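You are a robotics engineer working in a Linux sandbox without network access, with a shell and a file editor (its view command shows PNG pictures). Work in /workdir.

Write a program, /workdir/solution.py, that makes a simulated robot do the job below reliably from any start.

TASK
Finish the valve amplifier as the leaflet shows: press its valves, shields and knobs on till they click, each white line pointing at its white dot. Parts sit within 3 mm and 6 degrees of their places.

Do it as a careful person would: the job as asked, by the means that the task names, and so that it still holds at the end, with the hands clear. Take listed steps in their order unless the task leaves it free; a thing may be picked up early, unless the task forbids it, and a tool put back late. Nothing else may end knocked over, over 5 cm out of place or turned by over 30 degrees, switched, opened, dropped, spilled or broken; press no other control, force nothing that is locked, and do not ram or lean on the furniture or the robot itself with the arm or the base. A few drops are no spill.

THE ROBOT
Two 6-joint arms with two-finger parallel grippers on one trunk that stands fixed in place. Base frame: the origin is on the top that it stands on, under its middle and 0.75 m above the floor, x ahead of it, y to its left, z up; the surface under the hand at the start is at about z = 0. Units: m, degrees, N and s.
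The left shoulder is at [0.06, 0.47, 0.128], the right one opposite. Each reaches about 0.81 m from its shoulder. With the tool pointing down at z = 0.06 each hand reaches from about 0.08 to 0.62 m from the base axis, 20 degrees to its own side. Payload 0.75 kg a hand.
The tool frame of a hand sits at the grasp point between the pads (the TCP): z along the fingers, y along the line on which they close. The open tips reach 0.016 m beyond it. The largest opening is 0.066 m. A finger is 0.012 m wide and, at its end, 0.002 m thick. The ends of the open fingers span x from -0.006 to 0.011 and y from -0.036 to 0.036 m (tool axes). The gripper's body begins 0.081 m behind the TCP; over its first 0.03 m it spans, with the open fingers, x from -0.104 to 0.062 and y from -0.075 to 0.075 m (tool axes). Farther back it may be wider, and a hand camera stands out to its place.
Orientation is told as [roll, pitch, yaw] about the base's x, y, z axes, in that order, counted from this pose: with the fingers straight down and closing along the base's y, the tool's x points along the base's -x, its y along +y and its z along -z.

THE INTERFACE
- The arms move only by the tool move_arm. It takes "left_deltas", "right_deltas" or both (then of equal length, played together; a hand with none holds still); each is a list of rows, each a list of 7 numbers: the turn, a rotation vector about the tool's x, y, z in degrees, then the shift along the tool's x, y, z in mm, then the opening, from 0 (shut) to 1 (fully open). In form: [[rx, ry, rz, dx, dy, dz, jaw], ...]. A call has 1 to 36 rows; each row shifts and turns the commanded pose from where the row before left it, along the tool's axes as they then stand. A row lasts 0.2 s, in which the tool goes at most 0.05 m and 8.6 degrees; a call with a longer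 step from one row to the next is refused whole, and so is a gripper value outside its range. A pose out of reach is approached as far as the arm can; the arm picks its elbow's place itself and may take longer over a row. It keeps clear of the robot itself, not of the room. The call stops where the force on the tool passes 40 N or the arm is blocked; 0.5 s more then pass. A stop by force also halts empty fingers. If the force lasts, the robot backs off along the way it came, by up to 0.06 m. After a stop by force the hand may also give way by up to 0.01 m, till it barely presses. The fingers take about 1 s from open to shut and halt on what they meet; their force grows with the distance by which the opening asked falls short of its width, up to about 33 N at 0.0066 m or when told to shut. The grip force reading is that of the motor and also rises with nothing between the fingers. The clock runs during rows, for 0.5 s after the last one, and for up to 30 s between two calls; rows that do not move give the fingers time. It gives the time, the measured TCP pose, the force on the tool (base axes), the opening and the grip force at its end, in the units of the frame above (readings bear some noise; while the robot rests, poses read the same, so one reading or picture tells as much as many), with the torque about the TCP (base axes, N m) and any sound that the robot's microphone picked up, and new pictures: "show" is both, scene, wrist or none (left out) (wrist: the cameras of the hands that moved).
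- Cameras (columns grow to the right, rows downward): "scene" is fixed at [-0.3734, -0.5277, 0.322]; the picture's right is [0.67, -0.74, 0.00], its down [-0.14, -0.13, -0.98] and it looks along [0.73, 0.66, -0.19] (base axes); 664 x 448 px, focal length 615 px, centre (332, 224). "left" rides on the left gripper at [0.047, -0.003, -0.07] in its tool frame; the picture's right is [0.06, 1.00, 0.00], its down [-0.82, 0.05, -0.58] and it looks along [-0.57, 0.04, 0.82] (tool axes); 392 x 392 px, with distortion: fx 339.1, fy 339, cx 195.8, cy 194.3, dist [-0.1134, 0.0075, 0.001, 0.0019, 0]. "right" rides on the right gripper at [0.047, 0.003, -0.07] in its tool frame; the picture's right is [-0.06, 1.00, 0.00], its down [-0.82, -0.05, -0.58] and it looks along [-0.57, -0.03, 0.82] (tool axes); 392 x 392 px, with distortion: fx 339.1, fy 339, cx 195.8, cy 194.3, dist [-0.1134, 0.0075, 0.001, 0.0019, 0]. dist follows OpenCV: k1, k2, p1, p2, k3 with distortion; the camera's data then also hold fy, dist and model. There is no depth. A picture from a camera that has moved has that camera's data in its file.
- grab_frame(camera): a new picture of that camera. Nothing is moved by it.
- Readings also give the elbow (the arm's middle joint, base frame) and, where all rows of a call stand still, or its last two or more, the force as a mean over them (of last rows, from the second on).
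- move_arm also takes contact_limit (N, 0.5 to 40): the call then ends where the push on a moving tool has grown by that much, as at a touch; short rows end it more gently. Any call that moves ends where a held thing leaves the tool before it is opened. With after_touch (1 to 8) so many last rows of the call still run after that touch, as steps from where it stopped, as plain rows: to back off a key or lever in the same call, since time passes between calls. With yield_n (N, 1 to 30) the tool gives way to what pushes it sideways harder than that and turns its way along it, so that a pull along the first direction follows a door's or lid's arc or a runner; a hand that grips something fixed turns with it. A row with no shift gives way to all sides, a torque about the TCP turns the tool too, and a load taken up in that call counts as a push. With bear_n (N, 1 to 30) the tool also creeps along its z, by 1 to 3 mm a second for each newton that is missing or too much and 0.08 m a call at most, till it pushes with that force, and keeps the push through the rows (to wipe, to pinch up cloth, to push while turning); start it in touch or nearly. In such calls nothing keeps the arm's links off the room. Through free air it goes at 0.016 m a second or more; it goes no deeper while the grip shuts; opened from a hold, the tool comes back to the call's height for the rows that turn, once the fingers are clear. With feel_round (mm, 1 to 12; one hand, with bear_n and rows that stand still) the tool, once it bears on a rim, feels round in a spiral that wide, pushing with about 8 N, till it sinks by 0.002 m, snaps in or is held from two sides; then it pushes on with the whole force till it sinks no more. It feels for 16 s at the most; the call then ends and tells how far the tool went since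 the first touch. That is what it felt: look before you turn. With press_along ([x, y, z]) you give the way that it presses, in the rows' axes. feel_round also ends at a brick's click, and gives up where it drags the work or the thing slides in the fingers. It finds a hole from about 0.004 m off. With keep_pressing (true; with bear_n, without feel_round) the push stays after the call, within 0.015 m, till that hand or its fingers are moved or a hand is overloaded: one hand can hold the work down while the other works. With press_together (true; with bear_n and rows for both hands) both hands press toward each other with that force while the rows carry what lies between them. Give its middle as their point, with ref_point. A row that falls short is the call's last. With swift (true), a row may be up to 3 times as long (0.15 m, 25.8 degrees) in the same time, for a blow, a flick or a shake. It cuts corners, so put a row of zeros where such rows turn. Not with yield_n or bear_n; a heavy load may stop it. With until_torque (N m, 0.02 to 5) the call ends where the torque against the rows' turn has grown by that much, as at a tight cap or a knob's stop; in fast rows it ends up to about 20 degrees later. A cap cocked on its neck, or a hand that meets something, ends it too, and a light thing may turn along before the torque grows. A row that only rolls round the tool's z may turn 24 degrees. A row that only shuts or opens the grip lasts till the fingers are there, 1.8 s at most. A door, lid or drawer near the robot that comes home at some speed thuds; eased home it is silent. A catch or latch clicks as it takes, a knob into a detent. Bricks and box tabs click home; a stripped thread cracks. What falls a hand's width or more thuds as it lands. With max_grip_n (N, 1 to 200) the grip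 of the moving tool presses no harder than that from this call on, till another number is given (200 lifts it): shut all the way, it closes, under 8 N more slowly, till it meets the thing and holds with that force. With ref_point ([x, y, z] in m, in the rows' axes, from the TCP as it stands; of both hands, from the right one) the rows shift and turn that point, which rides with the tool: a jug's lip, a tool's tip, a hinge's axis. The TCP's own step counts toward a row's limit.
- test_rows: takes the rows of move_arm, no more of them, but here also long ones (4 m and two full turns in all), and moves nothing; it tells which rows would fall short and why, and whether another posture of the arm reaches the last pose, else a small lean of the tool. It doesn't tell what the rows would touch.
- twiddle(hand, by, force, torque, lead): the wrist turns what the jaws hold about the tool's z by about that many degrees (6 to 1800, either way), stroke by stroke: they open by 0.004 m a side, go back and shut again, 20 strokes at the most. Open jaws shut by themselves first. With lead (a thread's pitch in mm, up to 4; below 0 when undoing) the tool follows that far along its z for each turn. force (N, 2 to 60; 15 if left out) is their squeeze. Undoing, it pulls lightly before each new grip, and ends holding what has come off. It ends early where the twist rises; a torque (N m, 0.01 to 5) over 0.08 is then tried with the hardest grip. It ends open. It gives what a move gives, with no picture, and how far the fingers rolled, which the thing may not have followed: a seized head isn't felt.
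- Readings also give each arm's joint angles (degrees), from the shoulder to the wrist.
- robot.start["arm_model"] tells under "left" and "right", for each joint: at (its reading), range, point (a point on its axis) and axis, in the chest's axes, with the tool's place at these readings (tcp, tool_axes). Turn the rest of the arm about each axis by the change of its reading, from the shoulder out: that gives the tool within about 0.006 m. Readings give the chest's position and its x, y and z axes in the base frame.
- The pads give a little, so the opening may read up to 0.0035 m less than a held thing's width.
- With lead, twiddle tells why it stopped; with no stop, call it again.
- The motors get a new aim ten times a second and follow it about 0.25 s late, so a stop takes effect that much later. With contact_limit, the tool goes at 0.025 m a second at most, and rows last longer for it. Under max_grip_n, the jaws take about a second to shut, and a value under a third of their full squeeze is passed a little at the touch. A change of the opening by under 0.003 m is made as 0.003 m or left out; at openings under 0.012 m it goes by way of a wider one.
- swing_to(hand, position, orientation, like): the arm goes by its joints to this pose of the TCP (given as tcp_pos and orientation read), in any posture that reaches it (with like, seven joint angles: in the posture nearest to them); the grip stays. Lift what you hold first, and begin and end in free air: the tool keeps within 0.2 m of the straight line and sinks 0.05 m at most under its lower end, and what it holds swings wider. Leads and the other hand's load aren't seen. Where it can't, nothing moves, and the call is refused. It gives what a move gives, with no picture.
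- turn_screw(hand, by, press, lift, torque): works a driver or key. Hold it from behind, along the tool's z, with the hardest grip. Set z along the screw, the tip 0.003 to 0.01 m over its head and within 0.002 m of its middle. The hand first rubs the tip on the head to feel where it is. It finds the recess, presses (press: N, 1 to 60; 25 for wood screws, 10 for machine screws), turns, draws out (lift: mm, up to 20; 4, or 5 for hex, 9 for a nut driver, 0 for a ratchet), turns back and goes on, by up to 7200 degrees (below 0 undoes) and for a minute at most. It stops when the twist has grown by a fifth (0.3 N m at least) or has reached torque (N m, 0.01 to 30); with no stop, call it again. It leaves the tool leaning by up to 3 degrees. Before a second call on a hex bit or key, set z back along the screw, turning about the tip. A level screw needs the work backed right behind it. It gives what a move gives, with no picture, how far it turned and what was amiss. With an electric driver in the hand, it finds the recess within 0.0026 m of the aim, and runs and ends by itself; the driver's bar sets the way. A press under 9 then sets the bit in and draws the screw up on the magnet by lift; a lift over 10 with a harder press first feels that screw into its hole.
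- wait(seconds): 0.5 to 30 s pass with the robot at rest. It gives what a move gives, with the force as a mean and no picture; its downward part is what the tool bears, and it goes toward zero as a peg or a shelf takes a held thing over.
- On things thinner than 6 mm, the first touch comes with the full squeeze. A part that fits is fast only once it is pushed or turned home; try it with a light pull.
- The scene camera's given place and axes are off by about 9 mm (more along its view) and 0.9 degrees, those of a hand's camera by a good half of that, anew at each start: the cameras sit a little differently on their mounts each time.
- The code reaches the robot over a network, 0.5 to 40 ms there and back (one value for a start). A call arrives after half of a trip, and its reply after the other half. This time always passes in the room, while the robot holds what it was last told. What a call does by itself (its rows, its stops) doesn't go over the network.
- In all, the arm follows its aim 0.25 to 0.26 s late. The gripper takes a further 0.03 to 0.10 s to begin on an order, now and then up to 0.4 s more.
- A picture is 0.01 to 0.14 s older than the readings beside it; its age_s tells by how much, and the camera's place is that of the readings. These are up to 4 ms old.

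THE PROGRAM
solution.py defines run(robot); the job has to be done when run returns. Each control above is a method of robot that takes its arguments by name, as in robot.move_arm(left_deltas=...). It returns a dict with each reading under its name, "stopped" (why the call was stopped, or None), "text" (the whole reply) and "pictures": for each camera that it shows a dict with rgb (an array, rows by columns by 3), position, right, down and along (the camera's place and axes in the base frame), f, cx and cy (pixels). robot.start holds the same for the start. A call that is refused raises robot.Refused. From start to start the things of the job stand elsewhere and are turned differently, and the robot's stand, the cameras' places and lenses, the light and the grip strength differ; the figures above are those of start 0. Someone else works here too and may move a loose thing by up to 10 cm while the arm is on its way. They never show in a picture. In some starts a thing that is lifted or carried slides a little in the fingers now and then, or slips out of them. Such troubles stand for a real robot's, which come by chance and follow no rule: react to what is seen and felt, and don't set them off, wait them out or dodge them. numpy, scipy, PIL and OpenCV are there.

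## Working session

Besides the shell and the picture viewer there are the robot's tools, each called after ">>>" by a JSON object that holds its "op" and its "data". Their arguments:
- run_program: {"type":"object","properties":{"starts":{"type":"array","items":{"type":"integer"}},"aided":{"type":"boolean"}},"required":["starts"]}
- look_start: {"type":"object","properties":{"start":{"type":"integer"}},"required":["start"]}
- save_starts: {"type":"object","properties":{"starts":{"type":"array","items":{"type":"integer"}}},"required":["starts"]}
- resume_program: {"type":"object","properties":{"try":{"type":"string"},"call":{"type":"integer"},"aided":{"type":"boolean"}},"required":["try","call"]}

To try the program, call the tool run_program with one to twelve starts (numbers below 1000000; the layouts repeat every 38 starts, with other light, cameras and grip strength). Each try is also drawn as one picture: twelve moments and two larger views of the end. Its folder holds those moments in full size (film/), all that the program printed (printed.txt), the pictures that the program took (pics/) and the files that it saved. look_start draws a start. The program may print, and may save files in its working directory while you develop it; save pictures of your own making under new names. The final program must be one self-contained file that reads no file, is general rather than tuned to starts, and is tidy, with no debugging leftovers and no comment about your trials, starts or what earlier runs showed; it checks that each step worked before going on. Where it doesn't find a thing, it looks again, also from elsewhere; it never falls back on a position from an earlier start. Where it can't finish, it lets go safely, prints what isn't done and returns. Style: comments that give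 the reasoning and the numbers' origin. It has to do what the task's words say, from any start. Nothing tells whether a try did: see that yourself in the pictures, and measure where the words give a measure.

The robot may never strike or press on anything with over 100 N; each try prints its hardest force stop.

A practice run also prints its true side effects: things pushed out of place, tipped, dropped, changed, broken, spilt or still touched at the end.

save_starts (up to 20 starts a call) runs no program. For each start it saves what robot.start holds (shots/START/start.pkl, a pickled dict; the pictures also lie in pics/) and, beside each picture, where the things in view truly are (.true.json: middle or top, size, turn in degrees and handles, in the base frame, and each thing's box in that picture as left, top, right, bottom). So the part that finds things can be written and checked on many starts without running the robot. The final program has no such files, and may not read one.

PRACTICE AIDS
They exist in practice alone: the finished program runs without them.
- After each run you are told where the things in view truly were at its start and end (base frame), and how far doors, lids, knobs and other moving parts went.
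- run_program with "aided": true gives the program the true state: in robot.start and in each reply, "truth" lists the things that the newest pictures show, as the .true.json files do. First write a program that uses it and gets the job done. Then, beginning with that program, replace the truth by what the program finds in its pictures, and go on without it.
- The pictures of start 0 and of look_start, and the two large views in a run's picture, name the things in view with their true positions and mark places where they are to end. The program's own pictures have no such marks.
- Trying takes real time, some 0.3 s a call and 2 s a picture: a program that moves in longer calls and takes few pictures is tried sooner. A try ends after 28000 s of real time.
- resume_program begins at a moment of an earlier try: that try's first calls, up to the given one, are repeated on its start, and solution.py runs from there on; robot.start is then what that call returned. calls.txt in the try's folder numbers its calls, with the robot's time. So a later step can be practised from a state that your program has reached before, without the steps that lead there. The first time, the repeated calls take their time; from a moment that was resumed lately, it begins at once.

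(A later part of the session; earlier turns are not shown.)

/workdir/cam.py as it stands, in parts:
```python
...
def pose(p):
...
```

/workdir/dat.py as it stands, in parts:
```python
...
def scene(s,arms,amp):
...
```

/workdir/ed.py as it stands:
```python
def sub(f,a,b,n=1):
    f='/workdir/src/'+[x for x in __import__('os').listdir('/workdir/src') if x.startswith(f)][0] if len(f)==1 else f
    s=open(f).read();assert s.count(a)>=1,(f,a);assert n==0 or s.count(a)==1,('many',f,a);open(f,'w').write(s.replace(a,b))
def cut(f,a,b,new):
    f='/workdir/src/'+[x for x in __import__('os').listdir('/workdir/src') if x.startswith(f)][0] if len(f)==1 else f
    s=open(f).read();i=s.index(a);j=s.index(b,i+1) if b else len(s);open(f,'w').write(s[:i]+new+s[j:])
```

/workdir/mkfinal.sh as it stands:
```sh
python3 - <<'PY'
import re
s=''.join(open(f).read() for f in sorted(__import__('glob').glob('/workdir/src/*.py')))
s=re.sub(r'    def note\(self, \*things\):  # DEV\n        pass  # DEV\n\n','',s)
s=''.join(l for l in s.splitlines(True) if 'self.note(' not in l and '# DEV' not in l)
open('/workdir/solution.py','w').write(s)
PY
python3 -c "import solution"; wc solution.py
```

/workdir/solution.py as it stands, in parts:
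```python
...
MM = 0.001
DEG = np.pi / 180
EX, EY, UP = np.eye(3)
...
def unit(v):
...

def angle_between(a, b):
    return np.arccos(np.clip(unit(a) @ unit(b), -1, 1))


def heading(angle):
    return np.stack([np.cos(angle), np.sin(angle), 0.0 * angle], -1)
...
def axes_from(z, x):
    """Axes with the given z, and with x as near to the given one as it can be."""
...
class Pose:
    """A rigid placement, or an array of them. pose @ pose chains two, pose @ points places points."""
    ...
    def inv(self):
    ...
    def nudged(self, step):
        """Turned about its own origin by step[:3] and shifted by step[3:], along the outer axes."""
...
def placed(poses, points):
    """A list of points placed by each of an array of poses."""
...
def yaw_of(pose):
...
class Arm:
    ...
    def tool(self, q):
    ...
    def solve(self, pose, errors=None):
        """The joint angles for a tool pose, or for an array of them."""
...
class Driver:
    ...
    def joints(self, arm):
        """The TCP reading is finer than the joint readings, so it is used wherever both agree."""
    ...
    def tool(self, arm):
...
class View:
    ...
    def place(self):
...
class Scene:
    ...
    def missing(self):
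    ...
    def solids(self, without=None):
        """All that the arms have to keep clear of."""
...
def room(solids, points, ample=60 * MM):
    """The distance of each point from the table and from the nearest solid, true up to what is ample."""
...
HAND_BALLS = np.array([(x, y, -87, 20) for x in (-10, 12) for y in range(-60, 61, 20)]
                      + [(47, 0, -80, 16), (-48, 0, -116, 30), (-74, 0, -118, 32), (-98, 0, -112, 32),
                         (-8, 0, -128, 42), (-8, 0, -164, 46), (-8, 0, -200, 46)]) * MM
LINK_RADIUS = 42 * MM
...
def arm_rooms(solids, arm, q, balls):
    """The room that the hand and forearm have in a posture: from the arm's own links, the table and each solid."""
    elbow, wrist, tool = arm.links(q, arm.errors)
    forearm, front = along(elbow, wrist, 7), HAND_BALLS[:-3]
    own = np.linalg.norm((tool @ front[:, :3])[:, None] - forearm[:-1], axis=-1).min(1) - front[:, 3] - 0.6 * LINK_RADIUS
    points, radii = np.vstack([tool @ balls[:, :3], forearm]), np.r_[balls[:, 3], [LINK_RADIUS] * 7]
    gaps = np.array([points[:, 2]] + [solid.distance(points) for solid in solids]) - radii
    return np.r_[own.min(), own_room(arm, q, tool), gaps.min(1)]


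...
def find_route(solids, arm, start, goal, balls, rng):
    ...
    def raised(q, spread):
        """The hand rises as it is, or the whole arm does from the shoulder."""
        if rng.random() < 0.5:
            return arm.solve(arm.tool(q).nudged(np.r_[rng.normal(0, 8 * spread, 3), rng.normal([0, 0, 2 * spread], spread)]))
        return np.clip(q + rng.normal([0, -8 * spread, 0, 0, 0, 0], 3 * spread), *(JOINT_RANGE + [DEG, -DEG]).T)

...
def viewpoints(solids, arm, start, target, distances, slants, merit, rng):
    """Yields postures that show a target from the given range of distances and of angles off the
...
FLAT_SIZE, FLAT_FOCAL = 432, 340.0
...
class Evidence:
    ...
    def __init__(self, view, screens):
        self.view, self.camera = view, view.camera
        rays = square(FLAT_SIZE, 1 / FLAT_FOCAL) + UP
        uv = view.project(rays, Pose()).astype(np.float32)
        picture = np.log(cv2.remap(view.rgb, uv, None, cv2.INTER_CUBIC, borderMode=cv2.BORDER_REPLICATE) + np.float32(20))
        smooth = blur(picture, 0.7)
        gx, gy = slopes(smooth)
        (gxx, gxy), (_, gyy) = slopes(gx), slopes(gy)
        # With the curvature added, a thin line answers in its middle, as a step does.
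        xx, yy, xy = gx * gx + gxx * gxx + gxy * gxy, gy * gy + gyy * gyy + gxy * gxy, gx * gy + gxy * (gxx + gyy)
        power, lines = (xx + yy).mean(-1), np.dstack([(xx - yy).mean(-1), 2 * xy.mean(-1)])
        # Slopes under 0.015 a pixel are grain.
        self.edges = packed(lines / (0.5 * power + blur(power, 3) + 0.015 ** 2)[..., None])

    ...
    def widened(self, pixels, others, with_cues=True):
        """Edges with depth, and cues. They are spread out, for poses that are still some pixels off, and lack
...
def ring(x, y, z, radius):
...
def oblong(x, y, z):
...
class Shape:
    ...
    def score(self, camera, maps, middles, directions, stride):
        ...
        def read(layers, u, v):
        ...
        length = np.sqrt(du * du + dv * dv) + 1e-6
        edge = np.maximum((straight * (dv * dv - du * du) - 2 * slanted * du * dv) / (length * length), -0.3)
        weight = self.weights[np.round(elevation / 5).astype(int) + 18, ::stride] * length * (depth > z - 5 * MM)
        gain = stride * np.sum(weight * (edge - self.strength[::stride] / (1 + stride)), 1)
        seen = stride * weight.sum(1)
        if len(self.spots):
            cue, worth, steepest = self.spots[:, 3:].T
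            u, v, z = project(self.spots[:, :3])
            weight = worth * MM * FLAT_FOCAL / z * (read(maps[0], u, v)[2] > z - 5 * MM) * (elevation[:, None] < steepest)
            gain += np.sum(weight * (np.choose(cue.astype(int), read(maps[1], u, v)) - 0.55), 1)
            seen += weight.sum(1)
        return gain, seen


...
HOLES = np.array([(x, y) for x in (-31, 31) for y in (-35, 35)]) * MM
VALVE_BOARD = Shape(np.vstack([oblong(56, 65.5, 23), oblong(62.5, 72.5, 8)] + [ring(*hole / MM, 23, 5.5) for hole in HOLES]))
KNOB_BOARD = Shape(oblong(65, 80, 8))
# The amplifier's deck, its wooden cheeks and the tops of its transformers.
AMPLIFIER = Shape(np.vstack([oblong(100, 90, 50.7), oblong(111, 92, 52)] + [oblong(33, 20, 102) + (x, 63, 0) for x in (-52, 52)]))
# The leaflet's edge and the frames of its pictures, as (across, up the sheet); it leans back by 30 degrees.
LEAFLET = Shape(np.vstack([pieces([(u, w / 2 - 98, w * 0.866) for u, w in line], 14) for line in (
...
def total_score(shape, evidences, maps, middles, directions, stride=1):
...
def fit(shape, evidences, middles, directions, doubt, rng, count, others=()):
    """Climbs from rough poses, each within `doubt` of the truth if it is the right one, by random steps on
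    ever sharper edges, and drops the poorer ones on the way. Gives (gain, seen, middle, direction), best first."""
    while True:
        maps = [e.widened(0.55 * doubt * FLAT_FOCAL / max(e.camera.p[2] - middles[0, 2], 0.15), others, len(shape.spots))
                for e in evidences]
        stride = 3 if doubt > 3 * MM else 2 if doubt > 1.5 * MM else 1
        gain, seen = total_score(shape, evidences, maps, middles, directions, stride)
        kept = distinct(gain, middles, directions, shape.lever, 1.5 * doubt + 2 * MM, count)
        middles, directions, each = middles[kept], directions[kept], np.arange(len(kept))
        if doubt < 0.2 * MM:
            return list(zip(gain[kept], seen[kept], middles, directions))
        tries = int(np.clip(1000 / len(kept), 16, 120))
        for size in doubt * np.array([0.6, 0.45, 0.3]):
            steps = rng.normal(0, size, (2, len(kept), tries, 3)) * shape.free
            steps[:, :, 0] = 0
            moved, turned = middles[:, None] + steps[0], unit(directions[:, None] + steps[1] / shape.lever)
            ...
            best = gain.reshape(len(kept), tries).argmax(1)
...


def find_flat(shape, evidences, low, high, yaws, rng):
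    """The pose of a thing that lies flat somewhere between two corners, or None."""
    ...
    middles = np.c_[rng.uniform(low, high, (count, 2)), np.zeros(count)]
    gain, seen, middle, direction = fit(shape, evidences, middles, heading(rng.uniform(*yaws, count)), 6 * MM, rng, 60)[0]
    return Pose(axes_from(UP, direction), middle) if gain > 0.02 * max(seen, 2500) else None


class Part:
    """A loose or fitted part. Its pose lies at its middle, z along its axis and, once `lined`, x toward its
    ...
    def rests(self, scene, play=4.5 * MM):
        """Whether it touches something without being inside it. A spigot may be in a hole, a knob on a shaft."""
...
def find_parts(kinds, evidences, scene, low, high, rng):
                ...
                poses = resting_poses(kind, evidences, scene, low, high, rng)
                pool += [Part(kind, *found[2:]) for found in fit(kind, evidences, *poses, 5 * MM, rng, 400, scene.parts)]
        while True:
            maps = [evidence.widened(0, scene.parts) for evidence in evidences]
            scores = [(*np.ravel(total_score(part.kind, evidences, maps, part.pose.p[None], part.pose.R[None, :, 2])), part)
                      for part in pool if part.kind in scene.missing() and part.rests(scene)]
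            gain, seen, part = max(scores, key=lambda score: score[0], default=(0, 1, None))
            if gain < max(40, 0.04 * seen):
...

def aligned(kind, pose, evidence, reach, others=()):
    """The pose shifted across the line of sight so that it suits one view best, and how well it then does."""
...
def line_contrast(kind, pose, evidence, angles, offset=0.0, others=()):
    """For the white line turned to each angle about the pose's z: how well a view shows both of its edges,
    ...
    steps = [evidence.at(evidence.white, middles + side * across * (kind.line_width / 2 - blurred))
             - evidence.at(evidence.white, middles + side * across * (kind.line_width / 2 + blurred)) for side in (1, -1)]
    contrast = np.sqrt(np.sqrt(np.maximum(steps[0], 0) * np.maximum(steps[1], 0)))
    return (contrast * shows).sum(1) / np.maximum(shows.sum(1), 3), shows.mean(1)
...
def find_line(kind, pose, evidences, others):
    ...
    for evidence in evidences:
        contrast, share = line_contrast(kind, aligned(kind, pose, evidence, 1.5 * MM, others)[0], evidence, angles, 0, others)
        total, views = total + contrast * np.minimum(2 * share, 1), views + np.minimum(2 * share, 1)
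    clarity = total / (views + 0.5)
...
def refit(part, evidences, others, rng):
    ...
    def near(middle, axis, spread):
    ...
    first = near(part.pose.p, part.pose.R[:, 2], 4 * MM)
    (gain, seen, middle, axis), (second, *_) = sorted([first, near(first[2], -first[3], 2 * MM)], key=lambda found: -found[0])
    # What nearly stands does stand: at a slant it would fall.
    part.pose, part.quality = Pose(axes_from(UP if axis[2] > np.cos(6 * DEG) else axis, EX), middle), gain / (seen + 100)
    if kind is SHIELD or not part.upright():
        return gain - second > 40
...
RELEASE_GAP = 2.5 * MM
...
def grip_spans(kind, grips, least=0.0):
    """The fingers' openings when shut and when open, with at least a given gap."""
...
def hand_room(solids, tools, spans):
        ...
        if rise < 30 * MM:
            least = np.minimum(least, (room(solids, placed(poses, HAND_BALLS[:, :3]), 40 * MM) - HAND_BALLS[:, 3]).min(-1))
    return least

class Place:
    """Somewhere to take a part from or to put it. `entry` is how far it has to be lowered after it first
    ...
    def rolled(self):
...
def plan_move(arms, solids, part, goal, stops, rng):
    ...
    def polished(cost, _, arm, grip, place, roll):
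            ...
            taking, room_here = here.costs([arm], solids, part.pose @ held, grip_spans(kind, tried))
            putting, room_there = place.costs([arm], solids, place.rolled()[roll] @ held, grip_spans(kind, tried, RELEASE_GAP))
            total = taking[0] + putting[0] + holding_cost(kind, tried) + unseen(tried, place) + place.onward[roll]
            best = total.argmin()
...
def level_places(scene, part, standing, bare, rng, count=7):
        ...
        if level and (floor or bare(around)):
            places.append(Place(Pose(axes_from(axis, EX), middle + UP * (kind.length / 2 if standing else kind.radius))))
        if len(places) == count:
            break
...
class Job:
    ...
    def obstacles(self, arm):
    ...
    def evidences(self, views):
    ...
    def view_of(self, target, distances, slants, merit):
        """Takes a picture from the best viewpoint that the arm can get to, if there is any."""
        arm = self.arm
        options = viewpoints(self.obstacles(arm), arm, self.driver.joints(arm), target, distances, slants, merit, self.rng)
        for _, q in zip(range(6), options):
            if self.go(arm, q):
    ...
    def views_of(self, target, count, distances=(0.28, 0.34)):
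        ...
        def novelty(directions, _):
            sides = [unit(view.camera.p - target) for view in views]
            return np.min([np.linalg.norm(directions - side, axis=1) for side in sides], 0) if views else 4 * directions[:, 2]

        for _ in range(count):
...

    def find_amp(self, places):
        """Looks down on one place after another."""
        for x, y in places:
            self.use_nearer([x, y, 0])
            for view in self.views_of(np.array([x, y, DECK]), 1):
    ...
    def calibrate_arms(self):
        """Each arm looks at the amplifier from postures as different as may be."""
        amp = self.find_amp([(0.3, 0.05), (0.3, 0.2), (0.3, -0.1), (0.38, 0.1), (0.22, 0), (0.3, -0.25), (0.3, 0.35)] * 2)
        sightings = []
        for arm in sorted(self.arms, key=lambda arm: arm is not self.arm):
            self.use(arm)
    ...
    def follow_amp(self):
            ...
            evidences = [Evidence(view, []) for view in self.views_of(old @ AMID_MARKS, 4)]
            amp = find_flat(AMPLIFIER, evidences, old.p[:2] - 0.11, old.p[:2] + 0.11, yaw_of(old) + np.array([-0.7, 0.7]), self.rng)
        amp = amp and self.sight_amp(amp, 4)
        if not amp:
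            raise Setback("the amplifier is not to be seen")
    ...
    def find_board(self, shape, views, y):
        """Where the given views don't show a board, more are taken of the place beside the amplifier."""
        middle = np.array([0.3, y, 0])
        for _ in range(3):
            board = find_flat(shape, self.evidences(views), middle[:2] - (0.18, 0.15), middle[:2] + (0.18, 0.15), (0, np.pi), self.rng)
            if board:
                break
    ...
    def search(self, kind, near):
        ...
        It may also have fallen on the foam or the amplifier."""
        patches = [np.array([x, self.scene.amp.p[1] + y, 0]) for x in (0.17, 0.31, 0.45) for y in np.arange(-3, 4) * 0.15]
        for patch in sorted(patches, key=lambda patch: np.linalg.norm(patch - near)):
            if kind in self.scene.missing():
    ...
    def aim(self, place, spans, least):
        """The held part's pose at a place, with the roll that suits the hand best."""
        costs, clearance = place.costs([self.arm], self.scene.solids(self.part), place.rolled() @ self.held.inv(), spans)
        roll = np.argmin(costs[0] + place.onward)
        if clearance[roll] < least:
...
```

```bash
cd /workdir && cat > /tmp/e2.py <<'EOF'
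import sys
sys.path.insert(0,'/workdir')
from ed import *
sub('a','''def angle_between(a, b):
    return np.arccos(np.clip(unit(a) @ unit(b), -1, 1))


''','')
sub('c','''    own = np.linalg.norm((tool @ front[:, :3])[:, None] - forearm[:-1], axis=-1).min(1) - front[:, 3] - 0.6 * LINK_RADIUS
''','''    own = np.linalg.norm((tool @ front[:, :3])[:, None] - forearm[:-1], axis=-1).min(1) - front[:, 3]
''')
sub('c','return np.r_[own.min(), own_room','return np.r_[own.min() - 0.6 * LINK_RADIUS, own_room')
sub('c','''            return arm.solve(arm.tool(q).nudged(np.r_[rng.normal(0, 8 * spread, 3), rng.normal([0, 0, 2 * spread], spread)]))
''','''            step = np.r_[rng.normal(0, 8 * spread, 3), rng.normal([0, 0, 2 * spread], spread)]
            return arm.solve(arm.tool(q).nudged(step))
''')
sub('d','''        picture = np.log(cv2.remap(view.rgb, uv, None, cv2.INTER_CUBIC, borderMode=cv2.BORDER_REPLICATE) + np.float32(20))
''','''        picture = cv2.remap(view.rgb, uv, None, cv2.INTER_CUBIC, borderMode=cv2.BORDER_REPLICATE)
        picture = np.log(picture + np.float32(20))
''')
sub('d','''            weight = worth * MM * FLAT_FOCAL / z * (read(maps[0], u, v)[2] > z - 5 * MM) * (elevation[:, None] < steepest)
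''','''            shown = (read(maps[0], u, v)[2] > z - 5 * MM) & (elevation[:, None] < steepest)
            weight = worth * MM * FLAT_FOCAL / z * shown
''')
sub('d','''oblong(62.5, 72.5, 8)] + [ring(*hole''','''oblong(62.5, 72.5, 8)]
                              + [ring(*hole''')
sub('d','''oblong(111, 92, 52)] + [oblong(33''','''oblong(111, 92, 52)]
                            + [oblong(33''')
sub('d','''        maps = [e.widened(0.55 * doubt * FLAT_FOCAL / max(e.camera.p[2] - middles[0, 2], 0.15), others, len(shape.spots))
                for e in evidences]
''','''        maps = [evidence.widened(0.55 * doubt * FLAT_FOCAL / max(evidence.camera.p[2] - middles[0, 2], 0.15),
                                 others, len(shape.spots)) for evidence in evidences]
''')
sub('d','''    gain, seen, middle, direction = fit(shape, evidences, middles, heading(rng.uniform(*yaws, count)), 6 * MM, rng, 60)[0]
''','''    directions = heading(rng.uniform(*yaws, count))
    gain, seen, middle, direction = fit(shape, evidences, middles, directions, 6 * MM, rng, 60)[0]
''')
sub('d','''                pool += [Part(kind, *found[2:]) for found in fit(kind, evidences, *poses, 5 * MM, rng, 400, scene.parts)]
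''','''                fits = fit(kind, evidences, *poses, 5 * MM, rng, 400, scene.parts)
                pool += [Part(kind, middle, axis) for _, _, middle, axis in fits]
''')
sub('d','''            scores = [(*np.ravel(total_score(part.kind, evidences, maps, part.pose.p[None], part.pose.R[None, :, 2])), part)
                      for part in pool if part.kind in scene.missing() and part.rests(scene)]
''','''            scores = [(*np.ravel(total_score(part.kind, evidences, maps, part.pose.p[None], part.pose.R[None, :, 2])),
                       part) for part in pool if part.kind in scene.missing() and part.rests(scene)]
''')
sub('d','''middles + side * across * (kind.line_width / 2 + blurred)) for side in (1, -1)]''','''middles + side * across * (kind.line_width / 2 + blurred))
             for side in (1, -1)]''')
sub('d','''        contrast, share = line_contrast(kind, aligned(kind, pose, evidence, 1.5 * MM, others)[0], evidence, angles, 0, others)
''','''        seen_at, _ = aligned(kind, pose, evidence, 1.5 * MM, others)
        contrast, share = line_contrast(kind, seen_at, evidence, angles, 0, others)
''')
sub('d','''    (gain, seen, middle, axis), (second, *_) = sorted([first, near(first[2], -first[3], 2 * MM)], key=lambda found: -found[0])
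''','''    upended = near(first[2], -first[3], 2 * MM)
    (gain, seen, middle, axis), (second, *_) = sorted([first, upended], key=lambda found: -found[0])
''')
sub('d','''    part.pose, part.quality = Pose(axes_from(UP if axis[2] > np.cos(6 * DEG) else axis, EX), middle), gain / (seen + 100)
''','''    part.pose = Pose(axes_from(UP if axis[2] > np.cos(6 * DEG) else axis, EX), middle)
    part.quality = gain / (seen + 100)
''')
sub('e','''            least = np.minimum(least, (room(solids, placed(poses, HAND_BALLS[:, :3]), 40 * MM) - HAND_BALLS[:, 3]).min(-1))
''','''            body = room(solids, placed(poses, HAND_BALLS[:, :3]), 40 * MM) - HAND_BALLS[:, 3]
            least = np.minimum(least, body.min(-1))
''')
sub('e','''place.rolled()[roll] @ held, grip_spans(kind, tried, RELEASE_GAP))''','''place.rolled()[roll] @ held,
                                              grip_spans(kind, tried, RELEASE_GAP))''')
sub('e','''            places.append(Place(Pose(axes_from(axis, EX), middle + UP * (kind.length / 2 if standing else kind.radius))))
''','''            height = kind.length / 2 if standing else kind.radius
            places.append(Place(Pose(axes_from(axis, EX), middle + UP * height)))
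''')
sub('f','''        arm = self.arm
        options = viewpoints(self.obstacles(arm), arm, self.driver.joints(arm), target, distances, slants, merit, self.rng)
''','''        arm, start = self.arm, self.driver.joints(self.arm)
        options = viewpoints(self.obstacles(arm), arm, start, target, distances, slants, merit, self.rng)
''')
sub('f','''            sides = [unit(view.camera.p - target) for view in views]
            return np.min([np.linalg.norm(directions - side, axis=1) for side in sides], 0) if views else 4 * directions[:, 2]
''','''            changes = [np.linalg.norm(directions - unit(view.camera.p - target), axis=1) for view in views]
            return np.min(changes, 0) if views else 4 * directions[:, 2]
''')
sub('f','''        amp = self.find_amp([(0.3, 0.05), (0.3, 0.2), (0.3, -0.1), (0.38, 0.1), (0.22, 0), (0.3, -0.25), (0.3, 0.35)] * 2)
        sightings = []
''','''        amp, sightings = self.find_amp(), []
''')
sub('f','''    def find_amp(self, places):
        """Looks down on one place after another."""
        for x, y in places:
''','''    def find_amp(self):
        """Looks down on one place within reach after another, from the middle outward, and twice if need be."""
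        for x, y in [(0.3, 0.05), (0.3, 0.2), (0.3, -0.1), (0.38, 0.1), (0.22, 0), (0.3, -0.25), (0.3, 0.35)] * 2:
''')
sub('f','''            amp = find_flat(AMPLIFIER, evidences, old.p[:2] - 0.11, old.p[:2] + 0.11, yaw_of(old) + np.array([-0.7, 0.7]), self.rng)
''','''            amp = find_flat(AMPLIFIER, evidences, old.p[:2] - 0.11, old.p[:2] + 0.11,
                            yaw_of(old) + np.array([-0.7, 0.7]), self.rng)
''')
sub('f','''        middle = np.array([0.3, y, 0])
        for _ in range(3):
            board = find_flat(shape, self.evidences(views), middle[:2] - (0.18, 0.15), middle[:2] + (0.18, 0.15), (0, np.pi), self.rng)
''','''        middle, spread = np.array([0.3, y, 0]), (0.18, 0.15)
        for _ in range(3):
            board = find_flat(shape, self.evidences(views), middle[:2] - spread, middle[:2] + spread,
                              (0, np.pi), self.rng)
''')
sub('f','''        patches = [np.array([x, self.scene.amp.p[1] + y, 0]) for x in (0.17, 0.31, 0.45) for y in np.arange(-3, 4) * 0.15]
''','''        patches = [np.array([x, self.scene.amp.p[1] + k * 0.15, 0]) for x in (0.17, 0.31, 0.45) for k in range(-3, 4)]
''')
sub('f','''        costs, clearance = place.costs([self.arm], self.scene.solids(self.part), place.rolled() @ self.held.inv(), spans)
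''','''        tools = place.rolled() @ self.held.inv()
        costs, clearance = place.costs([self.arm], self.scene.solids(self.part), tools, spans)
''')
EOF
python3 /tmp/e2.py; awk 'length>120{print FILENAME": "FNR": "$0}' src/*.py; sh mkfinal.sh; grep -n "note\|DEV\|truth\|open(" solution.py; cp solution.py final_039.py; cp -r src src_039
```

```text
  2220  14830 112255 solution.py
152:    calibration found between these and the truth: 6 joint offsets, the shoulder's shift (3) and tilt (2),
1048:    """Climbs from rough poses, each within `doubt` of the truth if it is the right one, by random steps on
```

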